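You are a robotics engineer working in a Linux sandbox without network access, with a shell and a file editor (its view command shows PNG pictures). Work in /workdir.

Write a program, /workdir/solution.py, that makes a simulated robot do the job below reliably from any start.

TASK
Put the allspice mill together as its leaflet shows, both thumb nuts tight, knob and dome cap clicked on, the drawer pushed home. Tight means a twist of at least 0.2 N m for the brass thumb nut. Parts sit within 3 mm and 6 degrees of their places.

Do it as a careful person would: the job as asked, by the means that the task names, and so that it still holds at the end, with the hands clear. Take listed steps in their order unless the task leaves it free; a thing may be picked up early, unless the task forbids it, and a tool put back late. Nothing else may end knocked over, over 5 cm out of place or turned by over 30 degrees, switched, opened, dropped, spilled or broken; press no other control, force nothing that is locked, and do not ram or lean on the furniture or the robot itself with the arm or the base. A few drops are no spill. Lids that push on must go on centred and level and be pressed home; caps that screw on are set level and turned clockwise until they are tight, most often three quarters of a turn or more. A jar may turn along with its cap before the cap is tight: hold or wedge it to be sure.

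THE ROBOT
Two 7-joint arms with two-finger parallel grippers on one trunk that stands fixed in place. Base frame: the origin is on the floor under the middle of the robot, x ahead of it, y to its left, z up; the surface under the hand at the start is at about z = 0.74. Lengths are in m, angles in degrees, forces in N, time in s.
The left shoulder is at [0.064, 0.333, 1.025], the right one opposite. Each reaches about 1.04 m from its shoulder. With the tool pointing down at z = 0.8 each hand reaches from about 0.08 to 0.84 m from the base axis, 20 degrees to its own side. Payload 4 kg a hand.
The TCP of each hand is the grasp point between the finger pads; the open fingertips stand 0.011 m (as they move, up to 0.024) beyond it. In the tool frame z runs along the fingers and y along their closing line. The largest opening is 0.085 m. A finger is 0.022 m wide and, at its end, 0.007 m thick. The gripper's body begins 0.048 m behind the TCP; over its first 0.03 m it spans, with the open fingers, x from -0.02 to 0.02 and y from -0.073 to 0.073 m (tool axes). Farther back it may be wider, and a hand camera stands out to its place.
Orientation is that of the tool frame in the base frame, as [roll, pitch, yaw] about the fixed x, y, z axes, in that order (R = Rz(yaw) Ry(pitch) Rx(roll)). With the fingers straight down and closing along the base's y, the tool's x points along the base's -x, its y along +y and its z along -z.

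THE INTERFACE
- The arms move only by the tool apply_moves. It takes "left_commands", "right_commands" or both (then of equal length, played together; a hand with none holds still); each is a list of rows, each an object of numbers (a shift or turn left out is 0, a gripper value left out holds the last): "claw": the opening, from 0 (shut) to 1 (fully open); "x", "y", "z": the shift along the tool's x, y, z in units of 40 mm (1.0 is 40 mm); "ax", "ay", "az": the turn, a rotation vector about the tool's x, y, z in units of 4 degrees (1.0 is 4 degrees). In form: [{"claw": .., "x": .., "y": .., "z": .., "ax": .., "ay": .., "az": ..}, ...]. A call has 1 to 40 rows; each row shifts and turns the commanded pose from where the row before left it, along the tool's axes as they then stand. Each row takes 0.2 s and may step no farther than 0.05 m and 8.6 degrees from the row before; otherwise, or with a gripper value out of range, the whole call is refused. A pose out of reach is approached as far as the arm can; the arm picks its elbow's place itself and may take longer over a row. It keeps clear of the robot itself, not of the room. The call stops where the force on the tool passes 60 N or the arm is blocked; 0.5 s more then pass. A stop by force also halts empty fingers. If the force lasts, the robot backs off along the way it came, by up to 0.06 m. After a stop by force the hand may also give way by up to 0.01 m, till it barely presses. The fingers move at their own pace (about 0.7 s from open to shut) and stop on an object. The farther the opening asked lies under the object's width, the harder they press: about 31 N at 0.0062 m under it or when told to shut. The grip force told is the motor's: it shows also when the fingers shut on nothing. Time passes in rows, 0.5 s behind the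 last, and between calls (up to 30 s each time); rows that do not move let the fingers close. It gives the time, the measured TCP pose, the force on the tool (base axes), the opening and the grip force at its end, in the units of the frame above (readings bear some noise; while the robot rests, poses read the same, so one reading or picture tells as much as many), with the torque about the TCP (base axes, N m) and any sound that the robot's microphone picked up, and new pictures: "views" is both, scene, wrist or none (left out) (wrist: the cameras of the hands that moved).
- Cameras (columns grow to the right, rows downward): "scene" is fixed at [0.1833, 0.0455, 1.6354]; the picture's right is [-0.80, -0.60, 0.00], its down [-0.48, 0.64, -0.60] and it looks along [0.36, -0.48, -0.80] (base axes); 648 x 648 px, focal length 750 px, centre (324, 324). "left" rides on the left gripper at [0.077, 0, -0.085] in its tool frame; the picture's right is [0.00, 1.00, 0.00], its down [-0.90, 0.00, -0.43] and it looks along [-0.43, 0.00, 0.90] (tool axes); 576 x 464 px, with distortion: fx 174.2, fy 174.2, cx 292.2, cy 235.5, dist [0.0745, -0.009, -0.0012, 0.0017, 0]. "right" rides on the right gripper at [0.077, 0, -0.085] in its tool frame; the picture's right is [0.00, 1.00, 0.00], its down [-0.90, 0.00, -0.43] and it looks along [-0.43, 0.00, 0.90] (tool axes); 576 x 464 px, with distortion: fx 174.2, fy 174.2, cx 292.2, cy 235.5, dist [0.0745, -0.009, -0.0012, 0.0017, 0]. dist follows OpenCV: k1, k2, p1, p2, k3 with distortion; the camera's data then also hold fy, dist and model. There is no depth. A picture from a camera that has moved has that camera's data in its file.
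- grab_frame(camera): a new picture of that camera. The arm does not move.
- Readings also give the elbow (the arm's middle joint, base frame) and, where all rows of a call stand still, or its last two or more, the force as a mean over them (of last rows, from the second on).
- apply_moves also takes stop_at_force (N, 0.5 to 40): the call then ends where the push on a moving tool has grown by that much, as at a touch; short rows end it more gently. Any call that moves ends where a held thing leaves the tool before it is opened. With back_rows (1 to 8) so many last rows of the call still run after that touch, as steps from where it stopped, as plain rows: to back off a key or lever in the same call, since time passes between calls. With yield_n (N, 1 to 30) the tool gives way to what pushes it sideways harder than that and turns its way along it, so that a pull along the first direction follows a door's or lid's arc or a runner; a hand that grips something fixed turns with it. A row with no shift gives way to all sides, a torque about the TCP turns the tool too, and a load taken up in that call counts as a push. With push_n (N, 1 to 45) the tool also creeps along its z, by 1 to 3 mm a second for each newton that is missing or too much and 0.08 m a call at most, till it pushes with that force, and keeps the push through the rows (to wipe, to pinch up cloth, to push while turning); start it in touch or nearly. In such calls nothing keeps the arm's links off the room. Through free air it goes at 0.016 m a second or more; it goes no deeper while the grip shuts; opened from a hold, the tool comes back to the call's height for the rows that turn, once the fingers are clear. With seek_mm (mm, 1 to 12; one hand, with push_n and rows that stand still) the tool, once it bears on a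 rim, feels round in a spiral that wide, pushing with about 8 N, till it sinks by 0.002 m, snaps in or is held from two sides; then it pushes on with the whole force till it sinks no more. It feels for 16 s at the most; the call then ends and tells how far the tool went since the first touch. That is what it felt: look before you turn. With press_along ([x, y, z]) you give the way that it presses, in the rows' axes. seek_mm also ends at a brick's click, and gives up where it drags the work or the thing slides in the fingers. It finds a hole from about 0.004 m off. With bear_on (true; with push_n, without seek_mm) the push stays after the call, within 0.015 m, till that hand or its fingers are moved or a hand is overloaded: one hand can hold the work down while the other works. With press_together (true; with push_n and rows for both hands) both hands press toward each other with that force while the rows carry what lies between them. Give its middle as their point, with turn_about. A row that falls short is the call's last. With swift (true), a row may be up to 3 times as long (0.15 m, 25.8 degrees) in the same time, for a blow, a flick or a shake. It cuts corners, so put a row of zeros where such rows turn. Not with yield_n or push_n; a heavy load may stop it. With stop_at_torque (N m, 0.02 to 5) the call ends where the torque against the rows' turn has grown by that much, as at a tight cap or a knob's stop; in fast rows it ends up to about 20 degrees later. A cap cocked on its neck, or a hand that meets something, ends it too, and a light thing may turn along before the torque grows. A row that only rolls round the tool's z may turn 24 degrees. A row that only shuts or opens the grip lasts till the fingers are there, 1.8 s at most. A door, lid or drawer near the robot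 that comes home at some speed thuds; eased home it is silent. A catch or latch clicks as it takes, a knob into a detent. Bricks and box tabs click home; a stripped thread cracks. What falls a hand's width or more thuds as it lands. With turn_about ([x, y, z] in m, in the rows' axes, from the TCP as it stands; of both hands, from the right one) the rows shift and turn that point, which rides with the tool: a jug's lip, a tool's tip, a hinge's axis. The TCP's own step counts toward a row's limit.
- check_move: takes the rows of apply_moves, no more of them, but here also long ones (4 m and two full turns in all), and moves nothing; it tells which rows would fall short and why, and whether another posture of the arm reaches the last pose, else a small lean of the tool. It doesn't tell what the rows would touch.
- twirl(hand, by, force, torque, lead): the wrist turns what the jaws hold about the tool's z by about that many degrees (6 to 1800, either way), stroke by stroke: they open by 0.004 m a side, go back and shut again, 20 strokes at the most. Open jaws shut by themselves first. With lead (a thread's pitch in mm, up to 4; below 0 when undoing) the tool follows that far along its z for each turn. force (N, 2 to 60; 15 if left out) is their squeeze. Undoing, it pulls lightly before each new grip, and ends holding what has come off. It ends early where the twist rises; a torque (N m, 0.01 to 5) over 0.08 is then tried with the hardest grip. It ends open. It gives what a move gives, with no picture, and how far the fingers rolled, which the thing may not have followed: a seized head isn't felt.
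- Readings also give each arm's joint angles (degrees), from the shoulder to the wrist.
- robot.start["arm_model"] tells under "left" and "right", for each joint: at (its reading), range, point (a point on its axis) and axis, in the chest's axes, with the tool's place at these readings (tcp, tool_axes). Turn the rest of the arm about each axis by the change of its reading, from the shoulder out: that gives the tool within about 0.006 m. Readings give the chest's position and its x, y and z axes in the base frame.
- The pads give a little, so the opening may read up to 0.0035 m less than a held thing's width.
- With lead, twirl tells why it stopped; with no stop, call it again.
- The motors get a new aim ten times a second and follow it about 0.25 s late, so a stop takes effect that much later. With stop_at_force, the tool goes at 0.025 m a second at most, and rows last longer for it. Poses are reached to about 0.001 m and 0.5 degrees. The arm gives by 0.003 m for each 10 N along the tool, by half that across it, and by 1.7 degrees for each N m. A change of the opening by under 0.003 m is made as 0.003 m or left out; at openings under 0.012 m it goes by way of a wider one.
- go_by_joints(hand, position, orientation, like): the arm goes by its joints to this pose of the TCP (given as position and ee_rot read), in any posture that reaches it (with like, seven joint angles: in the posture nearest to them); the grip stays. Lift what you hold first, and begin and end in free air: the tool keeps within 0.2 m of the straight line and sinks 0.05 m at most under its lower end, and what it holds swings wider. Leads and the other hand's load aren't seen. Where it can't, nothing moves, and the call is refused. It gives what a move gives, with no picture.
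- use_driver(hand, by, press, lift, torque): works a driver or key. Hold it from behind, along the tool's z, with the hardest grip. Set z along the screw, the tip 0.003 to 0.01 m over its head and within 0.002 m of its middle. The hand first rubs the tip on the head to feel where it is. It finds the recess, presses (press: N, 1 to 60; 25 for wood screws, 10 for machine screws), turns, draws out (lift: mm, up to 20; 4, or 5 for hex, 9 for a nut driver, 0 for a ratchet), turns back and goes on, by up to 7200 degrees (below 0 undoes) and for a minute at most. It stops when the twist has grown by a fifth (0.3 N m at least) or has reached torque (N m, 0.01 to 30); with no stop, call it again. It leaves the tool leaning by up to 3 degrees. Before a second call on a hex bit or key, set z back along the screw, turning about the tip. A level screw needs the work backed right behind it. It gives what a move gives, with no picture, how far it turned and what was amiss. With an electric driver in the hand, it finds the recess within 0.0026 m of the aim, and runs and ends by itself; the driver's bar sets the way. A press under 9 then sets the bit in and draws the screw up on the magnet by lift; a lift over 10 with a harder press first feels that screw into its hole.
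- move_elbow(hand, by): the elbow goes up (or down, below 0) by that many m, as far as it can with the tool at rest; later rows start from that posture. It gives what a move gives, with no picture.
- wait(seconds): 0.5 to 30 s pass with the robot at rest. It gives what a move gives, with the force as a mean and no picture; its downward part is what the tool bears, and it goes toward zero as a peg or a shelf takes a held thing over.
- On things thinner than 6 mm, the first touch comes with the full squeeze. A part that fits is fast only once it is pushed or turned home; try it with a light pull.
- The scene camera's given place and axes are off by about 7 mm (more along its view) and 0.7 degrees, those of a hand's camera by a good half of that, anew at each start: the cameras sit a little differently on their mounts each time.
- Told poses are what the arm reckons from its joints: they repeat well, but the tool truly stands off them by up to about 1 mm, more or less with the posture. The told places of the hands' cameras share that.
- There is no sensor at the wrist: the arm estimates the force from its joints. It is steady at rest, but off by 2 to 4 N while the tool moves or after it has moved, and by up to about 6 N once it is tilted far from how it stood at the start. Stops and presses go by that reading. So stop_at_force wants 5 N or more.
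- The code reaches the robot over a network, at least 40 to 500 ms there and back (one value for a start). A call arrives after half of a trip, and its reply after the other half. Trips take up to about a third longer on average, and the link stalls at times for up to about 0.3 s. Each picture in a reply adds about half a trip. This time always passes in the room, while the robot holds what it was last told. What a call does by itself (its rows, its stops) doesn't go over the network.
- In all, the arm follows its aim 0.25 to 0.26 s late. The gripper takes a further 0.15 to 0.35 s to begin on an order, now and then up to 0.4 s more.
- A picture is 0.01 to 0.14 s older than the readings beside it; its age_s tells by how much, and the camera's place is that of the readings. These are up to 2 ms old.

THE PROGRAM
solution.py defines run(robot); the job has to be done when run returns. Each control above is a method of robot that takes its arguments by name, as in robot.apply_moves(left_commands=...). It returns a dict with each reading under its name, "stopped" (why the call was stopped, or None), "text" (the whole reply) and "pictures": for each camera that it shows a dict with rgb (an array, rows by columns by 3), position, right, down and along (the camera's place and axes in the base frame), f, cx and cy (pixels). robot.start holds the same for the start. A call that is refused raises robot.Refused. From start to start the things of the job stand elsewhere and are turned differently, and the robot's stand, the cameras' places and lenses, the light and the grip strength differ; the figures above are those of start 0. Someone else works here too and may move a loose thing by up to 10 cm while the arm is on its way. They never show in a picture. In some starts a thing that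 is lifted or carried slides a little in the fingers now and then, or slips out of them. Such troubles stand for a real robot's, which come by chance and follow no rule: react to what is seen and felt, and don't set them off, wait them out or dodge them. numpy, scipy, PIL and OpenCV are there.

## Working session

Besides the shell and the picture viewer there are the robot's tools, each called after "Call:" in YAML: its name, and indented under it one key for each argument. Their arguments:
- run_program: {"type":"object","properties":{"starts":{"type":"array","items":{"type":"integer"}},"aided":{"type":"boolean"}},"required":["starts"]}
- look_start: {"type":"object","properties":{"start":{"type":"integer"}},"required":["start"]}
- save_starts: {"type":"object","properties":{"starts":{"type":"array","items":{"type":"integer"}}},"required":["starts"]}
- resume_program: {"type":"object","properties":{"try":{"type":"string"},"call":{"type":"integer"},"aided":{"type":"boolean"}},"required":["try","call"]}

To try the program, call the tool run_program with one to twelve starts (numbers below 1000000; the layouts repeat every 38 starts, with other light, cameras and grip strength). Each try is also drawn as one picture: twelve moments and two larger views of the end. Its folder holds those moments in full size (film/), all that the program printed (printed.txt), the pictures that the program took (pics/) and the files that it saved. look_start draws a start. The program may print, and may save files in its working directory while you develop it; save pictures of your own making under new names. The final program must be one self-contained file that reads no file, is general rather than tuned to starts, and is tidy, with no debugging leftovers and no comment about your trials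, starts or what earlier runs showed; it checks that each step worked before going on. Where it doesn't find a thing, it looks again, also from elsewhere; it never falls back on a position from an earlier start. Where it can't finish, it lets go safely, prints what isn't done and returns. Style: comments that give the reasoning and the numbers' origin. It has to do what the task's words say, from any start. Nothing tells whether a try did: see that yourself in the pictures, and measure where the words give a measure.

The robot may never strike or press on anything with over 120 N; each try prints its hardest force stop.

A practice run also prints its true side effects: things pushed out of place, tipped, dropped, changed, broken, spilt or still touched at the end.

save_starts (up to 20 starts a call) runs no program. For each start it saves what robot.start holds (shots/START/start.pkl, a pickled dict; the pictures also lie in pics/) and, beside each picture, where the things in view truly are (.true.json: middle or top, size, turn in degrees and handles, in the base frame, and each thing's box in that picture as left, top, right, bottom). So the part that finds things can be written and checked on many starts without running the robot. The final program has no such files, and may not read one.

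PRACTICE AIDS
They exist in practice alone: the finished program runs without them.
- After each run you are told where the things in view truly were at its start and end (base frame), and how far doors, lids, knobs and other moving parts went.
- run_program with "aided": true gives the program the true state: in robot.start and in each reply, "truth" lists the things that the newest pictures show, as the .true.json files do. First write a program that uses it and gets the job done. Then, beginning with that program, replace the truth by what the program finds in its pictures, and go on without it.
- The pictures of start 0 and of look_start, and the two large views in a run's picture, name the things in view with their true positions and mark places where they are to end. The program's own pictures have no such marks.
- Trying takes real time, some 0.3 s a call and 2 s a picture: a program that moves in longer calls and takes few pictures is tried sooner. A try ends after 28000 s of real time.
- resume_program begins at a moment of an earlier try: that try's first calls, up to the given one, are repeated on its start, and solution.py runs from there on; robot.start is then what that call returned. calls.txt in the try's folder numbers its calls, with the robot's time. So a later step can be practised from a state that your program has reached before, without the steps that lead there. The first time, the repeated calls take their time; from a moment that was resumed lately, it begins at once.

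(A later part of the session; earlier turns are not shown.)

Call:
run_program:
  starts: [1,5,9,12,13,16,19,24,28,36,64,78]
  aided: true

```text
start 1: the program ran to its end; ended at 1911 s after 602 calls; force stops 0; side effects: none; picture: runs/037_start1/film.png
truly, at the start (base frame, m): walnut mill box middle [0.701, -0.356, 0.806], turned -96.0 degrees; ring burr middle [0.553, -0.469, 0.75], turned -75.0 degrees; burr spindle middle [0.731, -0.136, 0.804], turned -98.0 degrees; copper hopper middle [0.481, -0.07, 0.763], turned -60.0 degrees; iron bridge middle [0.681, -0.094, 0.767], turned -98.0 degrees; brass bush middle [0.552, -0.098, 0.75], turned -35.0 degrees; red grind ring middle [0.545, -0.382, 0.747], turned -75.0 degrees; steel crank middle [0.477, -0.24, 0.749], turned -90.0 degrees; catch drawer middle [0.565, -0.189, 0.76], turned -153.0 degrees; brass thumb nut middle [0.675, -0.575, 0.747], turned -147.0 degrees; brass thumb nut middle [0.697, -0.518, 0.747], turned 143.0 degrees; black dome cap middle [0.63, -0.554, 0.749], turned 2.0 degrees; walnut crank knob middle [0.488, -0.441, 0.754], turned 38.0 degrees; cork stopper middle [0.532, 0.001, 0.752], turned -90.0 degrees; cork stopper middle [0.532, 0.063, 0.752], turned -90.0 degrees; cork stopper middle [0.532, 0.125, 0.752], turned -90.0 degrees
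truly, at the end (base frame, m): walnut mill box middle [0.701, -0.356, 0.806], turned -96.0 degrees; ring burr middle [0.701, -0.355, 0.818], turned -94.0 degrees; burr spindle middle [0.701, -0.356, 0.856], turned -95.0 degrees; copper hopper middle [0.701, -0.355, 0.831], turned -61.0 degrees; iron bridge middle [0.7, -0.355, 0.858], turned -96.0 degrees; brass bush middle [0.701, -0.356, 0.864], turned -39.0 degrees; red grind ring middle [0.701, -0.356, 0.881], turned -80.0 degrees; steel crank middle [0.698, -0.392, 0.898], turned -94.0 degrees; catch drawer middle [0.671, -0.352, 0.772], turned -96.0 degrees; brass thumb nut middle [0.706, -0.304, 0.869], turned 176.0 degrees; brass thumb nut middle [0.696, -0.408, 0.869], turned 132.0 degrees; black dome cap middle [0.701, -0.357, 0.913], turned 11.0 degrees; walnut crank knob middle [0.695, -0.429, 0.906], turned 67.0 degrees; lemongrass stalk middle [0.547, 0.449, 0.787], turned -90.0 degrees; top rail middle [0.547, 0.275, 0.746], turned -88.0 degrees; cork stopper middle [0.532, 0.125, 0.752], turned -90.0 degrees
DONE 1907.2

start 5: the program ran to its end; ended at 864 s after 348 calls; force stops 0; side effects: none; picture: runs/037_start5/film.png
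truly, at the start (base frame, m): walnut mill box middle [0.696, -0.347, 0.806], turned -91.0 degrees; ring burr middle [0.569, -0.513, 0.75], turned 89.0 degrees; burr spindle middle [0.757, -0.203, 0.804], turned -85.0 degrees; copper hopper middle [0.56, -0.161, 0.763], turned -57.0 degrees; iron bridge middle [0.699, -0.173, 0.767], turned -85.0 degrees; brass bush middle [0.814, -0.048, 0.75], turned 54.0 degrees; red grind ring middle [0.617, -0.661, 0.747], turned 118.0 degrees; steel crank middle [0.568, -0.393, 0.749], turned -56.0 degrees; catch drawer middle [0.415, -0.373, 0.76], turned 17.0 degrees; brass thumb nut middle [0.381, -0.515, 0.747], turned -109.0 degrees; brass thumb nut middle [0.735, -0.646, 0.747], turned 177.0 degrees; black dome cap middle [0.542, -0.313, 0.749], turned -168.0 degrees; walnut crank knob middle [0.737, -0.508, 0.754], turned -61.0 degrees; cork stopper middle [0.532, -0.049, 0.752], turned -90.0 degrees; cork stopper middle [0.532, 0.013, 0.752], turned -90.0 degrees; cork stopper middle [0.532, 0.075, 0.752], turned -90.0 degrees
truly, at the end (base frame, m): walnut mill box middle [0.696, -0.347, 0.806], turned -91.0 degrees; ring burr middle [0.696, -0.347, 0.818], turned 89.0 degrees; burr spindle middle [0.696, -0.347, 0.856], turned -90.0 degrees; copper hopper middle [0.695, -0.346, 0.831], turned -53.0 degrees; iron bridge middle [0.696, -0.346, 0.858], turned -90.0 degrees; brass bush middle [0.696, -0.346, 0.864], turned -3.0 degrees; red grind ring middle [0.696, -0.347, 0.881], turned 135.0 degrees; steel crank middle [0.696, -0.383, 0.896], turned -90.0 degrees; catch drawer middle [0.666, -0.346, 0.772], turned -91.0 degrees; brass thumb nut middle [0.696, -0.295, 0.869], turned -131.0 degrees; brass thumb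 nut middle [0.695, -0.399, 0.869], turned 128.0 degrees; black dome cap middle [0.696, -0.347, 0.914], turned -172.0 degrees; walnut crank knob middle [0.695, -0.42, 0.903], turned -59.0 degrees; lemongrass stalk middle [0.547, 0.399, 0.787], turned -90.0 degrees; top rail middle [0.547, 0.225, 0.746], turned -88.0 degrees; cork stopper middle [0.532, -0.049, 0.752], turned -90.0 degrees
DONE 860.7

start 9: the program ran to its end; ended at 1170 s after 443 calls; force stops 0; side effects: none; picture: runs/037_start9/film.png
truly, at the start (base frame, m): walnut mill box middle [0.685, -0.285, 0.806], turned -89.0 degrees; ring burr middle [0.426, -0.276, 0.75], turned -176.0 degrees; burr spindle middle [0.765, -0.15, 0.804], turned -90.0 degrees; copper hopper middle [0.528, -0.251, 0.763], turned 39.0 degrees; iron bridge middle [0.71, -0.115, 0.767], turned -90.0 degrees; brass bush middle [0.866, -0.012, 0.75], turned -54.0 degrees; red grind ring middle [0.647, -0.611, 0.747], turned -174.0 degrees; steel crank middle [0.487, -0.401, 0.749], turned -137.0 degrees; catch drawer middle [0.599, -0.134, 0.76], turned -20.0 degrees; brass thumb nut middle [0.569, -0.538, 0.747], turned -32.0 degrees; brass thumb nut middle [0.626, -0.395, 0.747], turned -144.0 degrees; black dome cap middle [0.605, -0.491, 0.749], turned 160.0 degrees; walnut crank knob middle [0.76, -0.526, 0.754], turned 91.0 degrees; cork stopper middle [0.532, 0.001, 0.752], turned -90.0 degrees; cork stopper middle [0.532, 0.063, 0.752], turned -90.0 degrees; cork stopper middle [0.532, 0.125, 0.752], turned -90.0 degrees
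truly, at the end (base frame, m): walnut mill box middle [0.685, -0.285, 0.806], turned -89.0 degrees; ring burr middle [0.686, -0.285, 0.818], turned -90.0 degrees; burr spindle middle [0.686, -0.285, 0.856], turned -89.0 degrees; copper hopper middle [0.686, -0.285, 0.831], turned 40.0 degrees; iron bridge middle [0.686, -0.284, 0.858], turned -89.0 degrees; brass bush middle [0.686, -0.284, 0.864], turned -74.0 degrees; red grind ring middle [0.686, -0.285, 0.881], turned -170.0 degrees; steel crank middle [0.686, -0.321, 0.898], turned -90.0 degrees; catch drawer middle [0.655, -0.286, 0.772], turned -89.0 degrees; brass thumb nut middle [0.685, -0.233, 0.869], turned -40.0 degrees; brass thumb nut middle [0.686, -0.337, 0.869], turned -173.0 degrees; black dome cap middle [0.686, -0.285, 0.913], turned 73.0 degrees; walnut crank knob middle [0.686, -0.358, 0.906], turned 95.0 degrees; lemongrass stalk middle [0.547, 0.449, 0.787], turned -90.0 degrees; top rail middle [0.547, 0.275, 0.746], turned -88.0 degrees; cork stopper middle [0.532, 0.125, 0.752], turned -90.0 degrees
DONE 1167.3

start 12: the program ran to its end; ended at 1241 s after 446 calls; force stops 0; side effects: none; picture: runs/037_start12/film.png
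truly, at the start (base frame, m): walnut mill box middle [0.651, -0.384, 0.806], turned -98.0 degrees; ring burr middle [0.372, -0.452, 0.75], turned -167.0 degrees; burr spindle middle [0.698, -0.208, 0.804], turned -90.0 degrees; copper hopper middle [0.551, -0.104, 0.763], turned -110.0 degrees; iron bridge middle [0.643, -0.173, 0.767], turned -90.0 degrees; brass bush middle [0.449, -0.149, 0.75], turned -57.0 degrees; red grind ring middle [0.694, -0.541, 0.747], turned 3.0 degrees; steel crank middle [0.457, -0.463, 0.749], turned -36.0 degrees; catch drawer middle [0.484, -0.23, 0.76], turned -104.0 degrees; brass thumb nut middle [0.529, -0.379, 0.747], turned 134.0 degrees; brass thumb nut middle [0.489, -0.572, 0.747], turned 37.0 degrees; black dome cap middle [0.386, -0.369, 0.749], turned 118.0 degrees; walnut crank knob middle [0.638, -0.525, 0.754], turned -91.0 degrees; rack upright middle [0.627, -0.013, 0.782], turned -90.0 degrees; header sign middle [0.701, 0.015, 0.83], turned -90.0 degrees; cork stopper middle [0.482, -0.049, 0.752], turned -90.0 degrees
truly, at the end (base frame, m): walnut mill box middle [0.651, -0.384, 0.806], turned -98.0 degrees; ring burr middle [0.651, -0.384, 0.818], turned -96.0 degrees; burr spindle middle [0.651, -0.384, 0.856], turned 172.0 degrees; copper hopper middle [0.651, -0.384, 0.831], turned -101.0 degrees; iron bridge middle [0.651, -0.383, 0.858], turned -98.0 degrees; brass bush middle [0.651, -0.384, 0.864], turned -54.0 degrees; red grind ring middle [0.651, -0.384, 0.881], turned -27.0 degrees; steel crank middle [0.646, -0.42, 0.898], turned -97.0 degrees; catch drawer middle [0.621, -0.379, 0.772], turned -98.0 degrees; brass thumb nut middle [0.644, -0.435, 0.869], turned 89.0 degrees; brass thumb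 nut middle [0.658, -0.332, 0.869], turned 22.0 degrees; black dome cap middle [0.651, -0.385, 0.913], turned 108.0 degrees; walnut crank knob middle [0.641, -0.457, 0.906], turned -94.0 degrees; lemongrass stalk middle [0.497, 0.399, 0.787], turned -90.0 degrees; top rail middle [0.497, 0.225, 0.746], turned -88.0 degrees; spindle stand middle [0.67, -0.173, 0.751], turned -90.0 degrees
DONE 1237.7

start 13: the program ran to its end; ended at 1146 s after 427 calls; force stops 0; side effects: none; picture: runs/037_start13/film.png
truly, at the start (base frame, m): walnut mill box middle [0.648, -0.356, 0.806], turned -90.0 degrees; ring burr middle [0.414, -0.429, 0.75], turned 85.0 degrees; burr spindle middle [0.714, -0.226, 0.804], turned -92.0 degrees; copper hopper middle [0.521, -0.392, 0.763], turned 178.0 degrees; iron bridge middle [0.66, -0.189, 0.767], turned -92.0 degrees; brass bush middle [0.775, -0.093, 0.75], turned 130.0 degrees; red grind ring middle [0.69, -0.559, 0.747], turned -177.0 degrees; steel crank middle [0.697, -0.659, 0.749], turned -85.0 degrees; catch drawer middle [0.393, -0.34, 0.76], turned -114.0 degrees; brass thumb nut middle [0.433, -0.247, 0.747], turned -125.0 degrees; brass thumb nut middle [0.504, -0.553, 0.747], turned -45.0 degrees; black dome cap middle [0.394, -0.593, 0.749], turned 173.0 degrees; walnut crank knob middle [0.531, -0.272, 0.754], turned 167.0 degrees; cork stopper middle [0.482, -0.049, 0.752], turned -90.0 degrees; cork stopper middle [0.482, 0.013, 0.752], turned -90.0 degrees; cork stopper middle [0.482, 0.075, 0.752], turned -90.0 degrees
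truly, at the end (base frame, m): walnut mill box middle [0.648, -0.356, 0.806], turned -90.0 degrees; ring burr middle [0.648, -0.356, 0.818], turned 90.0 degrees; burr spindle middle [0.648, -0.356, 0.856], turned -90.0 degrees; copper hopper middle [0.648, -0.356, 0.831], turned 41.0 degrees; iron bridge middle [0.647, -0.355, 0.858], turned -90.0 degrees; brass bush middle [0.648, -0.356, 0.864], turned 132.0 degrees; red grind ring middle [0.647, -0.356, 0.881], turned -162.0 degrees; steel crank middle [0.647, -0.392, 0.898], turned -91.0 degrees; catch drawer middle [0.618, -0.357, 0.772], turned -90.0 degrees; brass thumb nut middle [0.649, -0.304, 0.869], turned -134.0 degrees; brass thumb nut middle [0.648, -0.408, 0.869], turned -7.0 degrees; black dome cap middle [0.648, -0.357, 0.913], turned -171.0 degrees; walnut crank knob middle [0.647, -0.429, 0.906], turned 164.0 degrees; lemongrass stalk middle [0.497, 0.399, 0.787], turned -90.0 degrees; top rail middle [0.497, 0.225, 0.746], turned -88.0 degrees; spindle stand middle [0.687, -0.19, 0.751], turned -92.0 degrees
DONE 1143.3

start 16: the program ran to its end; ended at 1315 s after 394 calls; force stops 0; side effects: none; picture: runs/037_start16/film.png
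truly, at the start (base frame, m): walnut mill box middle [0.623, -0.363, 0.806], turned -84.0 degrees; ring burr middle [0.608, -0.543, 0.75], turned 3.0 degrees; burr spindle middle [0.715, -0.2, 0.804], turned -90.0 degrees; copper hopper middle [0.376, -0.289, 0.763], turned 118.0 degrees; iron bridge middle [0.66, -0.165, 0.767], turned -90.0 degrees; brass bush middle [0.875, -0.144, 0.75], turned 4.0 degrees; red grind ring middle [0.599, -0.66, 0.747], turned 50.0 degrees; steel crank middle [0.285, -0.476, 0.749], turned 150.0 degrees; catch drawer middle [0.561, -0.185, 0.76], turned -85.0 degrees; brass thumb nut middle [0.631, -0.487, 0.747], turned -74.0 degrees; brass thumb nut middle [0.471, -0.427, 0.747], turned -29.0 degrees; black dome cap middle [0.696, -0.582, 0.749], turned 137.0 degrees; walnut crank knob middle [0.441, -0.52, 0.754], turned -14.0 degrees; header sign middle [0.701, 0.015, 0.83], turned -90.0 degrees; rack upright middle [0.627, -0.013, 0.782], turned -90.0 degrees; price sign middle [0.56, 0.015, 0.763], turned -90.0 degrees
truly, at the end (base frame, m): walnut mill box middle [0.623, -0.363, 0.806], turned -84.0 degrees; ring burr middle [0.623, -0.364, 0.818], turned -84.0 degrees; burr spindle middle [0.623, -0.364, 0.856], turned -85.0 degrees; copper hopper middle [0.624, -0.363, 0.831], turned 124.0 degrees; iron bridge middle [0.624, -0.363, 0.858], turned -84.0 degrees; brass bush middle [0.624, -0.364, 0.864], turned 40.0 degrees; red grind ring middle [0.624, -0.364, 0.881], turned 70.0 degrees; steel crank middle [0.627, -0.4, 0.896], turned -84.0 degrees; catch drawer middle [0.593, -0.366, 0.772], turned -84.0 degrees; brass thumb nut middle [0.628, -0.415, 0.869], turned -94.0 degrees; brass thumb nut middle [0.618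, -0.311, 0.869], turned -50.0 degrees; black dome cap middle [0.624, -0.366, 0.914], turned 146.0 degrees; walnut crank knob middle [0.63, -0.438, 0.902], turned -14.0 degrees; lemongrass stalk middle [0.497, 0.399, 0.787], turned -90.0 degrees; top rail middle [0.497, 0.225, 0.746], turned -88.0 degrees; cork stopper middle [0.482, -0.049, 0.752], turned -90.0 degrees
DONE 1311.0

start 19: the program ran to its end; ended at 320 s after 82 calls; force stops 0; side effects: none; picture: runs/037_start19/film.png
truly, at the start (base frame, m): walnut mill box middle [0.633, -0.307, 0.806], turned -166.0 degrees; ring burr middle [0.702, -0.487, 0.75], turned 5.0 degrees; burr spindle middle [0.749, -0.152, 0.804], turned -99.0 degrees; copper hopper middle [0.479, -0.21, 0.763], turned 42.0 degrees; iron bridge middle [0.7, -0.108, 0.767], turned -99.0 degrees; brass bush middle [0.766, -0.268, 0.75], turned -177.0 degrees; red grind ring middle [0.597, -0.548, 0.747], turned -66.0 degrees; steel crank middle [0.743, -0.653, 0.749], turned -148.0 degrees; catch drawer middle [0.427, -0.462, 0.76], turned -157.0 degrees; brass thumb nut middle [0.53, -0.512, 0.747], turned -134.0 degrees; brass thumb nut middle [0.673, -0.572, 0.747], turned -121.0 degrees; black dome cap middle [0.747, -0.324, 0.749], turned -81.0 degrees; walnut crank knob middle [0.587, -0.428, 0.754], turned 114.0 degrees; cork stopper middle [0.532, 0.001, 0.752], turned -90.0 degrees; rack upright middle [0.677, 0.037, 0.782], turned -90.0 degrees; cork stopper middle [0.532, 0.063, 0.752], turned -90.0 degrees
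truly, at the end (base frame, m): walnut mill box middle [0.633, -0.307, 0.806], turned -166.0 degrees; ring burr middle [0.633, -0.307, 0.818], turned 14.0 degrees; burr spindle middle [0.649, -0.203, 0.748], turned -80.0 degrees; copper hopper middle [0.479, -0.21, 0.763], turned 42.0 degrees; iron bridge middle [0.701, -0.108, 0.767], turned -99.0 degrees; brass bush middle [0.766, -0.268, 0.75], turned -177.0 degrees; red grind ring middle [0.597, -0.548, 0.747], turned -66.0 degrees; steel crank middle [0.743, -0.653, 0.749], turned -148.0 degrees; catch drawer middle [0.427, -0.462, 0.76], turned -157.0 degrees; brass thumb nut middle [0.53, -0.512, 0.747], turned -134.0 degrees; brass thumb nut middle [0.673, -0.572, 0.747], turned -121.0 degrees; black dome cap middle [0.747, -0.324, 0.749], turned -81.0 degrees; walnut crank knob middle [0.587, -0.428, 0.754], turned 114.0 degrees; spindle stand middle [0.727, -0.113, 0.751], turned -99.0 degrees; rack upright middle [0.677, 0.037, 0.782], turned -90.0 degrees; cork stopper middle [0.532, 0.001, 0.752], turned -90.0 degrees
V(4.12.0) /io/opencv/modules/imgproc/src/imgwarp.cpp:1713: error: (-215:Assertion failed) dst.cols < SHRT_MAX && dst.rows < SHRT_MAX && src.cols < SHRT_MAX && src.rows < SHRT_MAX in function 'remap'

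start 24: the program ran to its end; ended at 704 s after 181 calls; force stops 0; side effects: none; picture: runs/037_start24/film.png
truly, at the start (base frame, m): walnut mill box middle [0.436, -0.238, 0.806], turned 38.0 degrees; ring burr middle [0.596, -0.555, 0.75], turned -4.0 degrees; burr spindle middle [0.765, -0.25, 0.804], turned -90.0 degrees; copper hopper middle [0.637, -0.142, 0.763], turned 178.0 degrees; iron bridge middle [0.71, -0.215, 0.767], turned -90.0 degrees; brass bush middle [0.921, -0.168, 0.75], turned 86.0 degrees; red grind ring middle [0.408, -0.454, 0.747], turned -98.0 degrees; steel crank middle [0.616, -0.652, 0.749], turned 90.0 degrees; catch drawer middle [0.562, -0.466, 0.76], turned 76.0 degrees; brass thumb nut middle [0.797, -0.702, 0.747], turned -102.0 degrees; brass thumb nut middle [0.669, -0.431, 0.747], turned -152.0 degrees; black dome cap middle [0.664, -0.559, 0.749], turned -103.0 degrees; walnut crank knob middle [0.755, -0.519, 0.754], turned -165.0 degrees; cork stopper middle [0.532, -0.099, 0.752], turned -90.0 degrees; cork stopper middle [0.532, -0.037, 0.752], turned -90.0 degrees; cork stopper middle [0.532, 0.025, 0.752], turned -90.0 degrees
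truly, at the end (base frame, m): walnut mill box middle [0.436, -0.238, 0.806], turned 38.0 degrees; ring burr middle [0.436, -0.237, 0.818], turned 38.0 degrees; burr spindle middle [0.806, -0.207, 0.757], turned -42.0 degrees; copper hopper middle [0.637, -0.142, 0.763], turned 178.0 degrees; iron bridge middle [0.729, -0.216, 0.765], turned -61.0 degrees; brass bush middle [0.921, -0.168, 0.75], turned 86.0 degrees; red grind ring middle [0.408, -0.454, 0.747], turned -98.0 degrees; steel crank middle [0.616, -0.652, 0.749], turned 90.0 degrees; catch drawer middle [0.562, -0.466, 0.76], turned 76.0 degrees; brass thumb nut middle [0.797, -0.702, 0.747], turned -102.0 degrees; brass thumb nut middle [0.669, -0.431, 0.747], turned -152.0 degrees; black dome cap middle [0.664, -0.559, 0.749], turned -103.0 degrees; walnut crank knob middle [0.755, -0.519, 0.754], turned -165.0 degrees; spindle stand middle [0.737, -0.215, 0.751], turned -90.0 degrees; mill leaflet middle [0.916, -0.417, 0.873], turned -89.0 degrees; header sign middle [0.751, -0.035, 0.83], turned -90.0 degrees
(s,part,G,width); armed.clear()
    ~~~~~^^^^^^^^^^^^^^^^
  File "solution.py", line 1549, in grasp
    raise Trouble(f"the {part.name} wasn't gripped")
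<run_path>.Trouble: the spindle wasn't gripped

start 28: the program ran to its end; ended at 1093 s after 401 calls; force stops 0; side effects: none; picture: runs/037_start28/film.png
truly, at the start (base frame, m): walnut mill box middle [0.657, -0.347, 0.806], turned -98.0 degrees; ring burr middle [0.522, -0.474, 0.75], turned -176.0 degrees; burr spindle middle [0.71, -0.162, 0.804], turned -90.0 degrees; copper hopper middle [0.495, -0.179, 0.763], turned 153.0 degrees; iron bridge middle [0.654, -0.127, 0.767], turned -90.0 degrees; brass bush middle [0.573, -0.08, 0.75], turned -81.0 degrees; red grind ring middle [0.595, -0.638, 0.747], turned -113.0 degrees; steel crank middle [0.637, -0.502, 0.749], turned 157.0 degrees; catch drawer middle [0.493, -0.278, 0.76], turned -99.0 degrees; brass thumb nut middle [0.653, -0.575, 0.747], turned -78.0 degrees; brass thumb nut middle [0.559, -0.536, 0.747], turned -100.0 degrees; black dome cap middle [0.593, -0.581, 0.749], turned -124.0 degrees; walnut crank knob middle [0.421, -0.427, 0.754], turned 53.0 degrees; rack upright middle [0.627, 0.037, 0.782], turned -90.0 degrees; cork stopper middle [0.482, 0.001, 0.752], turned -90.0 degrees; header sign middle [0.701, 0.065, 0.83], turned -90.0 degrees
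truly, at the end (base frame, m): walnut mill box middle [0.657, -0.347, 0.806], turned -98.0 degrees; ring burr middle [0.656, -0.347, 0.818], turned -98.0 degrees; burr spindle middle [0.657, -0.348, 0.856], turned -98.0 degrees; copper hopper middle [0.657, -0.346, 0.831], turned 160.0 degrees; iron bridge middle [0.657, -0.347, 0.858], turned -98.0 degrees; brass bush middle [0.656, -0.347, 0.864], turned -77.0 degrees; red grind ring middle [0.656, -0.348, 0.881], turned 158.0 degrees; steel crank middle [0.652, -0.384, 0.897], turned -98.0 degrees; catch drawer middle [0.627, -0.343, 0.772], turned -98.0 degrees; brass thumb nut middle [0.664, -0.295, 0.869], turned -98.0 degrees; brass thumb nut middle [0.649, -0.398, 0.869], turned -114.0 degrees; black dome cap middle [0.656, -0.349, 0.913], turned -121.0 degrees; walnut crank knob middle [0.647, -0.421, 0.905], turned 64.0 degrees; lemongrass stalk middle [0.497, 0.449, 0.787], turned -90.0 degrees; top rail middle [0.497, 0.275, 0.746], turned -88.0 degrees; cork stopper middle [0.482, 0.125, 0.752], turned -90.0 degrees
DONE 1088.7

start 36: the program ran to its end; ended at 1032 s after 402 calls; force stops 0; side effects: none; picture: runs/037_start36/film.png
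truly, at the start (base frame, m): walnut mill box middle [0.661, -0.46, 0.806], turned -89.0 degrees; ring burr middle [0.466, -0.615, 0.75], turned -31.0 degrees; burr spindle middle [0.665, -0.292, 0.804], turned -66.0 degrees; copper hopper middle [0.417, -0.292, 0.763], turned 148.0 degrees; iron bridge middle [0.601, -0.282, 0.767], turned -66.0 degrees; brass bush middle [0.422, -0.179, 0.75], turned 31.0 degrees; red grind ring middle [0.644, -0.588, 0.747], turned 123.0 degrees; steel crank middle [0.533, -0.444, 0.749], turned -80.0 degrees; catch drawer middle [0.449, -0.499, 0.76], turned -18.0 degrees; brass thumb nut middle [0.548, -0.679, 0.747], turned -113.0 degrees; brass thumb nut middle [0.556, -0.835, 0.747], turned -100.0 degrees; black dome cap middle [0.425, -0.706, 0.749], turned 26.0 degrees; walnut crank knob middle [0.721, -0.725, 0.754], turned 0.0 degrees; header sign middle [0.701, -0.085, 0.83], turned -90.0 degrees; rack upright middle [0.627, -0.057, 0.782], turned -90.0 degrees; rack upright middle [0.627, -0.113, 0.782], turned -90.0 degrees
truly, at the end (base frame, m): walnut mill box middle [0.661, -0.46, 0.806], turned -89.0 degrees; ring burr middle [0.661, -0.46, 0.818], turned -88.0 degrees; burr spindle middle [0.661, -0.46, 0.856], turned -89.0 degrees; copper hopper middle [0.661, -0.46, 0.831], turned 149.0 degrees; iron bridge middle [0.66, -0.459, 0.858], turned -89.0 degrees; brass bush middle [0.661, -0.46, 0.864], turned 33.0 degrees; red grind ring middle [0.661, -0.46, 0.881], turned 114.0 degrees; steel crank middle [0.661, -0.496, 0.898], turned -89.0 degrees; catch drawer middle [0.631, -0.46, 0.772], turned -89.0 degrees; brass thumb nut middle [0.662, -0.512, 0.869], turned -107.0 degrees; brass thumb nut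 middle [0.66, -0.408, 0.869], turned -92.0 degrees; black dome cap middle [0.661, -0.461, 0.913], turned 57.0 degrees; walnut crank knob middle [0.662, -0.533, 0.906], turned 51.0 degrees; lemongrass stalk middle [0.497, 0.299, 0.787], turned -90.0 degrees; cork stopper middle [0.482, -0.149, 0.752], turned -90.0 degrees; spindle stand middle [0.625, -0.271, 0.751], turned -66.0 degrees
DONE 1027.5

start 64: the program ran to its end; ended at 248 s after 70 calls; force stops 0; side effects: none; picture: runs/037_start64/film.png
truly, at the start (base frame, m): walnut mill box middle [0.647, -0.385, 0.806], turned -87.0 degrees; ring burr middle [0.511, -0.626, 0.75], turned -37.0 degrees; burr spindle middle [0.661, -0.226, 0.804], turned -87.0 degrees; copper hopper middle [0.478, -0.11, 0.763], turned 175.0 degrees; iron bridge middle [0.604, -0.194, 0.767], turned -87.0 degrees; brass bush middle [0.802, -0.05, 0.75], turned -100.0 degrees; red grind ring middle [0.577, -0.716, 0.747], turned 2.0 degrees; steel crank middle [0.509, -0.368, 0.749], turned -130.0 degrees; catch drawer middle [0.47, -0.225, 0.76], turned 63.0 degrees; brass thumb nut middle [0.382, -0.526, 0.747], turned -80.0 degrees; brass thumb nut middle [0.387, -0.399, 0.747], turned -12.0 degrees; black dome cap middle [0.436, -0.372, 0.749], turned -87.0 degrees; walnut crank knob middle [0.642, -0.599, 0.754], turned 82.0 degrees; header sign middle [0.701, 0.015, 0.83], turned -90.0 degrees; rack upright middle [0.627, -0.013, 0.782], turned -90.0 degrees; rack upright middle [0.627, 0.043, 0.782], turned -90.0 degrees
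truly, at the end (base frame, m): walnut mill box middle [0.647, -0.385, 0.806], turned -87.0 degrees; ring burr middle [0.648, -0.385, 0.818], turned -87.0 degrees; burr spindle middle [0.588, -0.311, 0.748], turned -80.0 degrees; copper hopper middle [0.478, -0.11, 0.763], turned 175.0 degrees; iron bridge middle [0.604, -0.194, 0.767], turned -87.0 degrees; brass bush middle [0.802, -0.05, 0.75], turned -100.0 degrees; red grind ring middle [0.577, -0.716, 0.747], turned 2.0 degrees; steel crank middle [0.509, -0.368, 0.749], turned -130.0 degrees; catch drawer middle [0.47, -0.225, 0.76], turned 63.0 degrees; brass thumb nut middle [0.382, -0.526, 0.747], turned -80.0 degrees; brass thumb nut middle [0.387, -0.399, 0.747], turned -12.0 degrees; black dome cap middle [0.436, -0.372, 0.749], turned -87.0 degrees; walnut crank knob middle [0.642, -0.599, 0.754], turned 82.0 degrees; spindle stand middle [0.631, -0.192, 0.751], turned -87.0 degrees; cork stopper middle [0.482, -0.049, 0.752], turned -90.0 degrees; mill leaflet middle [0.865, -0.414, 0.873], turned -89.0 degrees
V(4.12.0) /io/opencv/modules/imgproc/src/imgwarp.cpp:1713: error: (-215:Assertion failed) dst.cols < SHRT_MAX && dst.rows < SHRT_MAX && src.cols < SHRT_MAX && src.rows < SHRT_MAX in function 'remap'

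start 78: the program ran to its end; ended at 1255 s after 468 calls; force stops 0; side effects: none; picture: runs/037_start78/film.png
truly, at the start (base frame, m): walnut mill box middle [0.652, -0.37, 0.806], turned -82.0 degrees; ring burr middle [0.549, -0.579, 0.75], turned 7.0 degrees; burr spindle middle [0.715, -0.2, 0.804], turned -90.0 degrees; copper hopper middle [0.412, -0.267, 0.763], turned -159.0 degrees; iron bridge middle [0.66, -0.165, 0.767], turned -90.0 degrees; brass bush middle [0.601, -0.09, 0.75], turned 34.0 degrees; red grind ring middle [0.404, -0.556, 0.747], turned 167.0 degrees; steel crank middle [0.659, -0.562, 0.749], turned 41.0 degrees; catch drawer middle [0.554, -0.229, 0.76], turned -103.0 degrees; brass thumb nut middle [0.471, -0.472, 0.747], turned 172.0 degrees; brass thumb nut middle [0.53, -0.353, 0.747], turned 172.0 degrees; black dome cap middle [0.595, -0.713, 0.749], turned -154.0 degrees; walnut crank knob middle [0.539, -0.518, 0.754], turned 43.0 degrees; cork stopper middle [0.482, 0.013, 0.752], turned -90.0 degrees; cork stopper middle [0.482, -0.049, 0.752], turned -90.0 degrees; cork stopper middle [0.482, 0.075, 0.752], turned -90.0 degrees
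truly, at the end (base frame, m): walnut mill box middle [0.652, -0.37, 0.806], turned -82.0 degrees; ring burr middle [0.652, -0.369, 0.818], turned -83.0 degrees; burr spindle middle [0.652, -0.37, 0.856], turned -83.0 degrees; copper hopper middle [0.652, -0.37, 0.831], turned -170.0 degrees; iron bridge middle [0.652, -0.369, 0.858], turned -82.0 degrees; brass bush middle [0.652, -0.369, 0.864], turned 40.0 degrees; red grind ring middle [0.652, -0.369, 0.881], turned -170.0 degrees; steel crank middle [0.657, -0.405, 0.898], turned -81.0 degrees; catch drawer middle [0.622, -0.374, 0.772], turned -82.0 degrees; brass thumb nut middle [0.644, -0.318, 0.869], turned 158.0 degrees; brass thumb nut middle [0.659, -0.421, 0.869], turned 176.0 degrees; black dome cap middle [0.652, -0.37, 0.913], turned -133.0 degrees; walnut crank knob middle [0.663, -0.442, 0.906], turned 90.0 degrees; lemongrass stalk middle [0.497, 0.399, 0.787], turned -90.0 degrees; top rail middle [0.497, 0.225, 0.746], turned -88.0 degrees; cork stopper middle [0.482, -0.049, 0.752], turned -90.0 degrees
DONE 1251.6
```

```bash
cd /workdir; for s in 1 5 9 12 13 16 19 24 28 36 64 78; do echo "== $s"; grep -E "PLAN|DROP|TROUBLE|dropped_in|searched" runs/037_start$s/log.txt | cut -c1-150 | head -24; done
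```

```text
== 1
0 PLAN ['nut', 'hopper', 'drawer', 'knob']
93 TROUBLE the burr wasn't gripped
185 searched burr True truth [ 579. -527.  750.] foot 740 yaw -64.0 tilt 0 in box frame [([182.0, -104.0, 10.0], 0)]
245 DROP hopper row 10 from (box frame) [-105.  -99.   82.]
248 TROUBLE the hopper slipped out of the fingers
248 dropped_in hopper False lost True [([-145.0, -143.0, 52.0], 43)]
320 searched hopper True truth [ 572. -198.  792.] foot 751 yaw -54.0 tilt 43 in box frame [([-145.0, -143.0, 52.0], 43)]
350 TROUBLE the hopper wasn't gripped
350 dropped_in hopper False lost True [([-140.0, -151.0, 52.0], 38)]
568 searched hopper True truth [ 564. -203.  792.] foot 753 yaw -52.0 tilt 38 in box frame [([-140.0, -151.0, 52.0], 38)]
607 TROUBLE the hopper wasn't gripped
631 dropped_in hopper False lost True [([-140.0, -151.0, 52.0], 38)]
642 searched hopper True truth [ 564. -203.  792.] foot 753 yaw -52.0 tilt 38 in box frame [([-140.0, -151.0, 52.0], 38)]
682 TROUBLE the hopper wasn't gripped
704 dropped_in hopper False lost True [([-140.0, -151.0, 52.0], 38)]
943 TROUBLE the hopper isn't to be found
943 searched hopper False truth [ 564. -203.  792.] foot 753 yaw -52.0 tilt 38 in box frame [([-140.0, -151.0, 52.0], 38)]
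994 dropped_in hopper False lost True [([-139.0, -151.0, 52.0], 38)]
1075 searched hopper True truth [ 564. -203.  792.] foot 753 yaw -52.0 tilt 38 in box frame [([-139.0, -151.0, 52.0], 38)]
1131 TROUBLE the hopper couldn't be made out
1283 DROP nut row 0 from (box frame) [ 51.   0. 145.]
1288 TROUBLE the nut slipped out of the fingers
1299 dropped_in nut True lost False [([221.0, -4.0, 7.0], 0), ([53.0, -0.0, 135.0], 0)]
1709 DROP knob row 9 from (box frame) [ 88. -87. 119.]
== 5
0 PLAN ['ring', 'hopper', 'crank', 'cap']
143 DROP hopper row 0 from (box frame) [ -1.   1. 178.]
146 TROUBLE the hopper slipped out of the fingers
156 dropped_in hopper True lost False [([-1.0, -1.0, 91.0], 0)]
543 DROP ring row 10 from (box frame) [128. -30. 127.]
546 TROUBLE the ring slipped out of the fingers
546 dropped_in ring False lost True [([122.0, -9.0, 7.0], 0)]
619 searched ring True truth [ 685. -468.  747.] foot 740 yaw 131.0 tilt 0 in box frame [([122.0, -9.0, 7.0], 0)]
667 DROP crank row 13 from (box frame) [  1.   0. 200.]
670 TROUBLE the crank slipped out of the fingers
681 dropped_in crank False lost True [([36.0, -6.0, 165.0], 23)]
691 searched crank True truth [ 689. -383.  905.] foot 878 yaw -103.0 tilt 23 in box frame [([36.0, -6.0, 165.0], 23)]
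799 DROP cap row 0 from (box frame) [  0.   0. 187.]
804 TROUBLE the cap slipped out of the fingers
814 dropped_in cap True lost False [([0.0, 1.0, 174.0], 1)]
== 9
0 PLAN ['ring', 'burr', 'cap', 'nut']
94 DROP burr row 12 from (box frame) [ -2. -43. 146.]
97 TROUBLE the burr slipped out of the fingers
108 dropped_in burr False lost True [([-2.0, -91.0, 10.0], 0)]
206 searched burr True truth [ 595. -284.  750.] foot 740 yaw -123.0 tilt 0 in box frame [([-2.0, -91.0, 10.0], 0)]
343 DROP nut row 0 from (box frame) [ 52.  -0. 138.]
346 TROUBLE the nut slipped out of the fingers
356 dropped_in nut True lost False [([252.0, -121.0, 7.0], 0), ([53.0, -1.0, 135.0], 0)]
723 DROP ring row 0 from (box frame) [ -1.   1. 187.]
728 TROUBLE the ring slipped out of the fingers
739 dropped_in ring True lost False [([-1.0, 0.0, 141.0], 0)]
831 TROUBLE the cap wasn't gripped
931 searched cap True truth [ 554. -545.  749.] foot 740 yaw 157.0 tilt 0 in box frame [([258.0, -135.0, 9.0], 0)]
951 DROP cap row 17 from (box frame) [ -1.  -1. 200.]
954 TROUBLE the cap slipped out of the fingers
965 dropped_in cap False lost True [([328.0, -24.0, 9.0], 90)]
1053 searched cap True truth [ 666. -613.  749.] foot 738 yaw -125.0 tilt 90 in box frame [([328.0, -24.0, 9.0], 90)]
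== 12
0 PLAN ['knob', 'ring', 'hopper', 'spindle']
120 DROP spindle row 0 from (box frame) [ -0.   0. 100.]
242 TROUBLE the spindle doesn't go into its place
390 DROP hopper row 0 from (box frame) [ -0.   0. 181.]
394 TROUBLE the hopper slipped out of the fingers
404 dropped_in hopper True lost False [([0.0, 1.0, 91.0], 0)]
808 DROP ring row 10 from (box frame) [ 21.   9. 188.]
812 TROUBLE the ring slipped out of the fingers
823 dropped_in ring False lost True [([83.0, 33.0, 14.0], 154)]
933 searched ring True truth [ 672. -470.  754.] foot 738 yaw -25.0 tilt 154 in box frame [([83.0, 33.0, 14.0], 154)]
1019 DROP knob row 5 from (box frame) [132.   6. 131.]
1022 TROUBLE the knob slipped out of the fingers
1032 dropped_in knob False lost True [([143.0, 4.0, 14.0], 0)]
1110 searched knob True truth [ 635. -526.  754.] foot 740 yaw -108.0 tilt 0 in box frame [([143.0, 4.0, 14.0], 0)]
== 13
0 PLAN ['nut', 'nut', 'hopper', 'crank']
137 DROP hopper row 10 from (box frame) [ -0.   1. 199.]
140 TROUBLE the hopper slipped out of the fingers
152 dropped_in hopper False lost True [([18.0, -108.0, 29.0], 90)]
245 searched hopper True truth [ 540. -374.  769.] foot 737 yaw 89.0 tilt 90 in box frame [([18.0, -108.0, 29.0], 90)]
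389 DROP nut row 15 from (box frame) [ 51.  -0. 158.]
392 TROUBLE the nut slipped out of the fingers
403 dropped_in nut False lost True [([-108.0, -215.0, 7.0], 0), ([17.0, -11.0, 129.0], 180)]
505 searched nut True truth [ 637. -373.  869.] foot 862 yaw 78.0 tilt 180 in box frame [([-108.0, -215.0, 7.0], 0), ([17.0, -11.0, 129.0], 180)]
527 DROP nut row 20 from (box frame) [140. -42.  80.]
530 TROUBLE the nut slipped out of the fingers
530 dropped_in nut False lost True [([-108.0, -215.0, 7.0], 0), ([115.0, -57.0, 7.0], 0)]
608 searched nut True truth [ 591. -471.  747.] foot 740 yaw 19.0 tilt 0 in box frame [([-108.0, -215.0, 7.0], 0), ([115.0, -57.0, 7.0], 0)]
1005 DROP crank row 0 from (box frame) [  0.  -0. 177.]
1008 TROUBLE the crank slipped out of the fingers
1019 dropped_in crank True lost False [([36.0, -1.0, 156.0], 5)]
== 16
0 PLAN ['bridge', 'crank', 'drawer', 'cap']
185 DROP bridge row 0 from (box frame) [ -0.   1. 188.]
191 TROUBLE the bridge slipped out of the fingers
203 dropped_in bridge True lost False [([0.0, -0.0, 118.0], 0)]
669 DROP crank row 20 from (box frame) [ -1.  -1. 201.]
672 TROUBLE the crank slipped out of the fingers
684 dropped_in crank False lost True [([79.0, -150.0, 7.0], 176)]
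825 searched crank True truth [ 482. -458.  747.] foot 735 yaw 108.0 tilt 176 in box frame [([79.0, -150.0, 7.0], 176)]
1088 DROP cap row 0 from (box frame) [  2.   1. 187.]
1093 TROUBLE the cap slipped out of the fingers
1105 dropped_in cap True lost False [([2.0, 1.0, 174.0], 1)]
1125 DROP drawer row 18 from (box frame) [  -1. -126.   35.]
1129 TROUBLE the drawer slipped out of the fingers
1129 dropped_in drawer False lost True [([-23.0, -131.0, 20.0], 0)]
1143 searched drawer True truth [ 491. -354.  760.] foot 740 yaw -97.0 tilt 0 in box frame [([-23.0, -131.0, 20.0], 0)]
== 19
0 PLAN ['spindle', 'drawer', 'bridge', 'hopper']
116 DROP spindle row 6 from (box frame) [-69. -56. 103.]
120 TROUBLE the spindle slipped out of the fingers
120 dropped_in spindle False lost True [([-42.0, -97.0, 8.0], 95)]
213 searched spindle True truth [ 649. -203.  748.] foot 725 yaw -80.0 tilt 95 in box frame [([-42.0, -97.0, 8.0], 95)]
263 TROUBLE the spindle wasn't gripped
    P('PLAN',plan); full(j)
== 24
0 PLAN ['knob', 'spindle', 'cap', 'bridge']
117 DROP spindle row 0 from (box frame) [-0. -1. 91.]
221 TROUBLE the spindle doesn't go into its place
323 TROUBLE the spindle wasn't gripped
362 TROUBLE the spindle wasn't gripped
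402 TROUBLE the spindle wasn't gripped
442 TROUBLE the spindle wasn't gripped
482 TROUBLE the spindle wasn't gripped
580 TROUBLE the spindle wasn't gripped
623 TROUBLE the spindle wasn't gripped
664 TROUBLE the spindle wasn't gripped
704 TROUBLE the spindle wasn't gripped
    P('PLAN',plan); full(j)
== 28
0 PLAN ['bridge', 'crank', 'ring', 'cap']
206 DROP bridge row 0 from (box frame) [  0.  -0. 186.]
210 TROUBLE the bridge slipped out of the fingers
221 dropped_in bridge True lost False [([-0.0, -0.0, 118.0], 0)]
601 DROP ring row 19 from (box frame) [ -0.  -0. 200.]
605 TROUBLE the ring slipped out of the fingers
616 dropped_in ring False lost True [([60.0, -5.0, 143.0], 0)]
722 searched ring True truth [ 643. -406.  883.] foot 876 yaw -112.0 tilt 0 in box frame [([60.0, -5.0, 143.0], 0)]
824 DROP crank row 5 from (box frame) [126.  28. 125.]
827 TROUBLE the crank slipped out of the fingers
827 dropped_in crank False lost True [([135.0, 1.0, 9.0], 0)]
917 searched crank True truth [ 639. -481.  749.] foot 740 yaw -134.0 tilt 0 in box frame [([135.0, 1.0, 9.0], 0)]
1018 DROP cap row 18 from (box frame) [ -1.   1. 199.]
1021 TROUBLE the cap slipped out of the fingers
1032 dropped_in cap True lost False [([2.0, -1.0, 174.0], 1)]
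== 36
0 PLAN ['nut', 'knob', 'crank', 'bush']
188 DROP nut row 15 from (box frame) [ 52.  -0. 158.]
191 TROUBLE the nut slipped out of the fingers
202 dropped_in nut False lost True [([115.0, -51.0, 8.0], 0), ([372.0, -112.0, 8.0], 0)]
313 searched nut True truth [ 612. -577.  747.] foot 740 yaw -82.0 tilt 0 in box frame [([115.0, -51.0, 8.0], 0), ([372.0, -112.0, 8.0], 0)]
649 DROP bush row 0 from (box frame) [ -1.  -1. 188.]
653 TROUBLE the bush slipped out of the fingers
664 dropped_in bush False lost False [([-0.0, 0.0, 133.0], 3)]
736 DROP crank row 14 from (box frame) [ -1.   0. 199.]
739 TROUBLE the crank slipped out of the fingers
749 dropped_in crank False lost True [([35.0, 6.0, 167.0], 22)]
760 searched crank True truth [ 667. -496.  906.] foot 881 yaw -83.0 tilt 22 in box frame [([35.0, 6.0, 167.0], 22)]
823 DROP knob row 12 from (box frame) [136.  19. 153.]
826 TROUBLE the knob slipped out of the fingers
838 dropped_in knob False lost True [([173.0, 29.0, 15.0], 0)]
916 searched knob True truth [ 694. -633.  754.] foot 740 yaw 53.0 tilt 0 in box frame [([173.0, 29.0, 15.0], 0)]
== 64
0 PLAN ['crank', 'nut', 'spindle', 'hopper']
110 DROP spindle row 11 from (box frame) [ -0.  -0. 136.]
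112 TROUBLE the spindle slipped out of the fingers
123 dropped_in spindle False lost True [([-78.0, -54.0, 8.0], 95)]
248 searched spindle False truth [ 588. -311.  748.] foot 728 yaw -80.0 tilt 95 in box frame [([-78.0, -54.0, 8.0], 95)]
    P('PLAN',plan); full(j)
== 78
0 PLAN ['burr', 'knob', 'nut', 'spindle']
97 DROP burr row 0 from (box frame) [ 0. -0. 87.]
102 TROUBLE the burr slipped out of the fingers
112 dropped_in burr True lost False [([-0.0, 0.0, 78.0], 0)]
132 DROP spindle row 0 from (box frame) [ 0. -0. 94.]
210 TROUBLE the spindle didn't stay in its place
219 dropped_in spindle False lost True [([26.0, -15.0, 90.0], 79)]
231 searched spindle True truth [ 640. -398.  830.] foot 806 yaw -109.0 tilt 79 in box frame [([26.0, -15.0, 90.0], 79)]
281 TROUBLE the spindle wasn't gripped
323 TROUBLE the hopper slipped out of the fingers
323 dropped_in hopper False lost True [([-73.0, -163.0, 23.0], 0)]
391 searched hopper True truth [ 480. -321.  763.] foot 740 yaw -163.0 tilt 0 in box frame [([-73.0, -163.0, 23.0], 0)]
434 TROUBLE the bridge slipped out of the fingers
434 dropped_in bridge False lost True [([-203.0, 38.0, 27.0], 0)]
517 searched bridge True truth [ 660. -164.  767.] foot 763 yaw -90.0 tilt 0 in box frame [([-203.0, 38.0, 27.0], 0)]
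575 DROP nut row 0 from (box frame) [ 52.   0. 145.]
579 TROUBLE the nut slipped out of the fingers
591 dropped_in nut True lost False [([74.0, -194.0, 7.0], 0), ([51.0, -0.0, 135.0], 0)]
1016 DROP knob row 13 from (box frame) [ 90. -42. 173.]
1019 TROUBLE the knob slipped out of the fingers
1031 dropped_in knob False lost True [([102.0, -74.0, 14.0], 0)]
1129 searched knob True truth [ 593. -482.  754.] foot 740 yaw 88.0 tilt 0 in box frame [([102.0, -74.0, 14.0], 0)]
```

```bash
cd /workdir && grep -A32 Traceback runs/037_start19/log.txt | grep -v '^\s*[~^]*$' | cut -c1-170 | tail -22; cat tools/lt.py
```

```text
  File "solution.py", line 2393, in guarded
    try: f()
  File "solution.py", line 2498, in <lambda>
    guarded(lambda:slips(j,rng,plan) if MODE=='slips' else full(j))
  File "solution.py", line 2486, in slips
    P('PLAN',plan); full(j)
  File "solution.py", line 2396, in full
    j.prepare(); j.assemble(); P('DONE'); print('DONE',j.hand.reply['clock']); j.withdraw()
  File "solution.py", line 2210, in assemble
    self.attempt(self.do_step, number)
  File "solution.py", line 2180, in attempt
    return action(*arguments)
  File "solution.py", line 2279, in <lambda>
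    orig=getattr(cls,name); setattr(cls,name,lambda s,*a,**k:f(orig,s,*a,**k))
  File "solution.py", line 2306, in _
    state(j); return o(j,*a)
  File "solution.py", line 2198, in do_step
    self.place(step)
  File "solution.py", line 2484, in placing
    def placing(s,step): s.placed_count=len(s.placed); return place(s,step)
  File "solution.py", line 2021, in place
    self.take(part, self.seats(step), lambda tool: self.seat_cost(step, tool, points))
# lt.py folder t0 t1 [flags: j=joints, t=torque, n=no calls]: compact log between two clock times
import sys,re
f,t0,t1=sys.argv[1],float(sys.argv[2]),float(sys.argv[3]); fl=sys.argv[4] if len(sys.argv)>4 else ''
for l in open(f'/workdir/runs/{f}/log.txt'):
    m=re.match(r'\s*(#\d+ )?(\d+\.?\d*) ',l)
    if not m or not t0<=float(m[2])<=t1 or (m[1] and 'n' in fl) or "['heard" in l or 'STATE' in l: continue
    l=re.sub(r'\s+',' ',l.strip()).replace('apply_moves ','').replace("'",'').replace(', ',',').replace('[ ','[').replace('{views: wrist}','').replace('{}','').replace('stop_at_force: ','sf').replace('; the commanded pose is now the measured one','')
    if 'j' not in fl: l=re.sub(r' J \[.*?\]','',l)
    if 't' not in fl: l=re.sub(r' T \[.*?\]','',l)
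    print(re.sub(r' +',' ',l)[:260])
```

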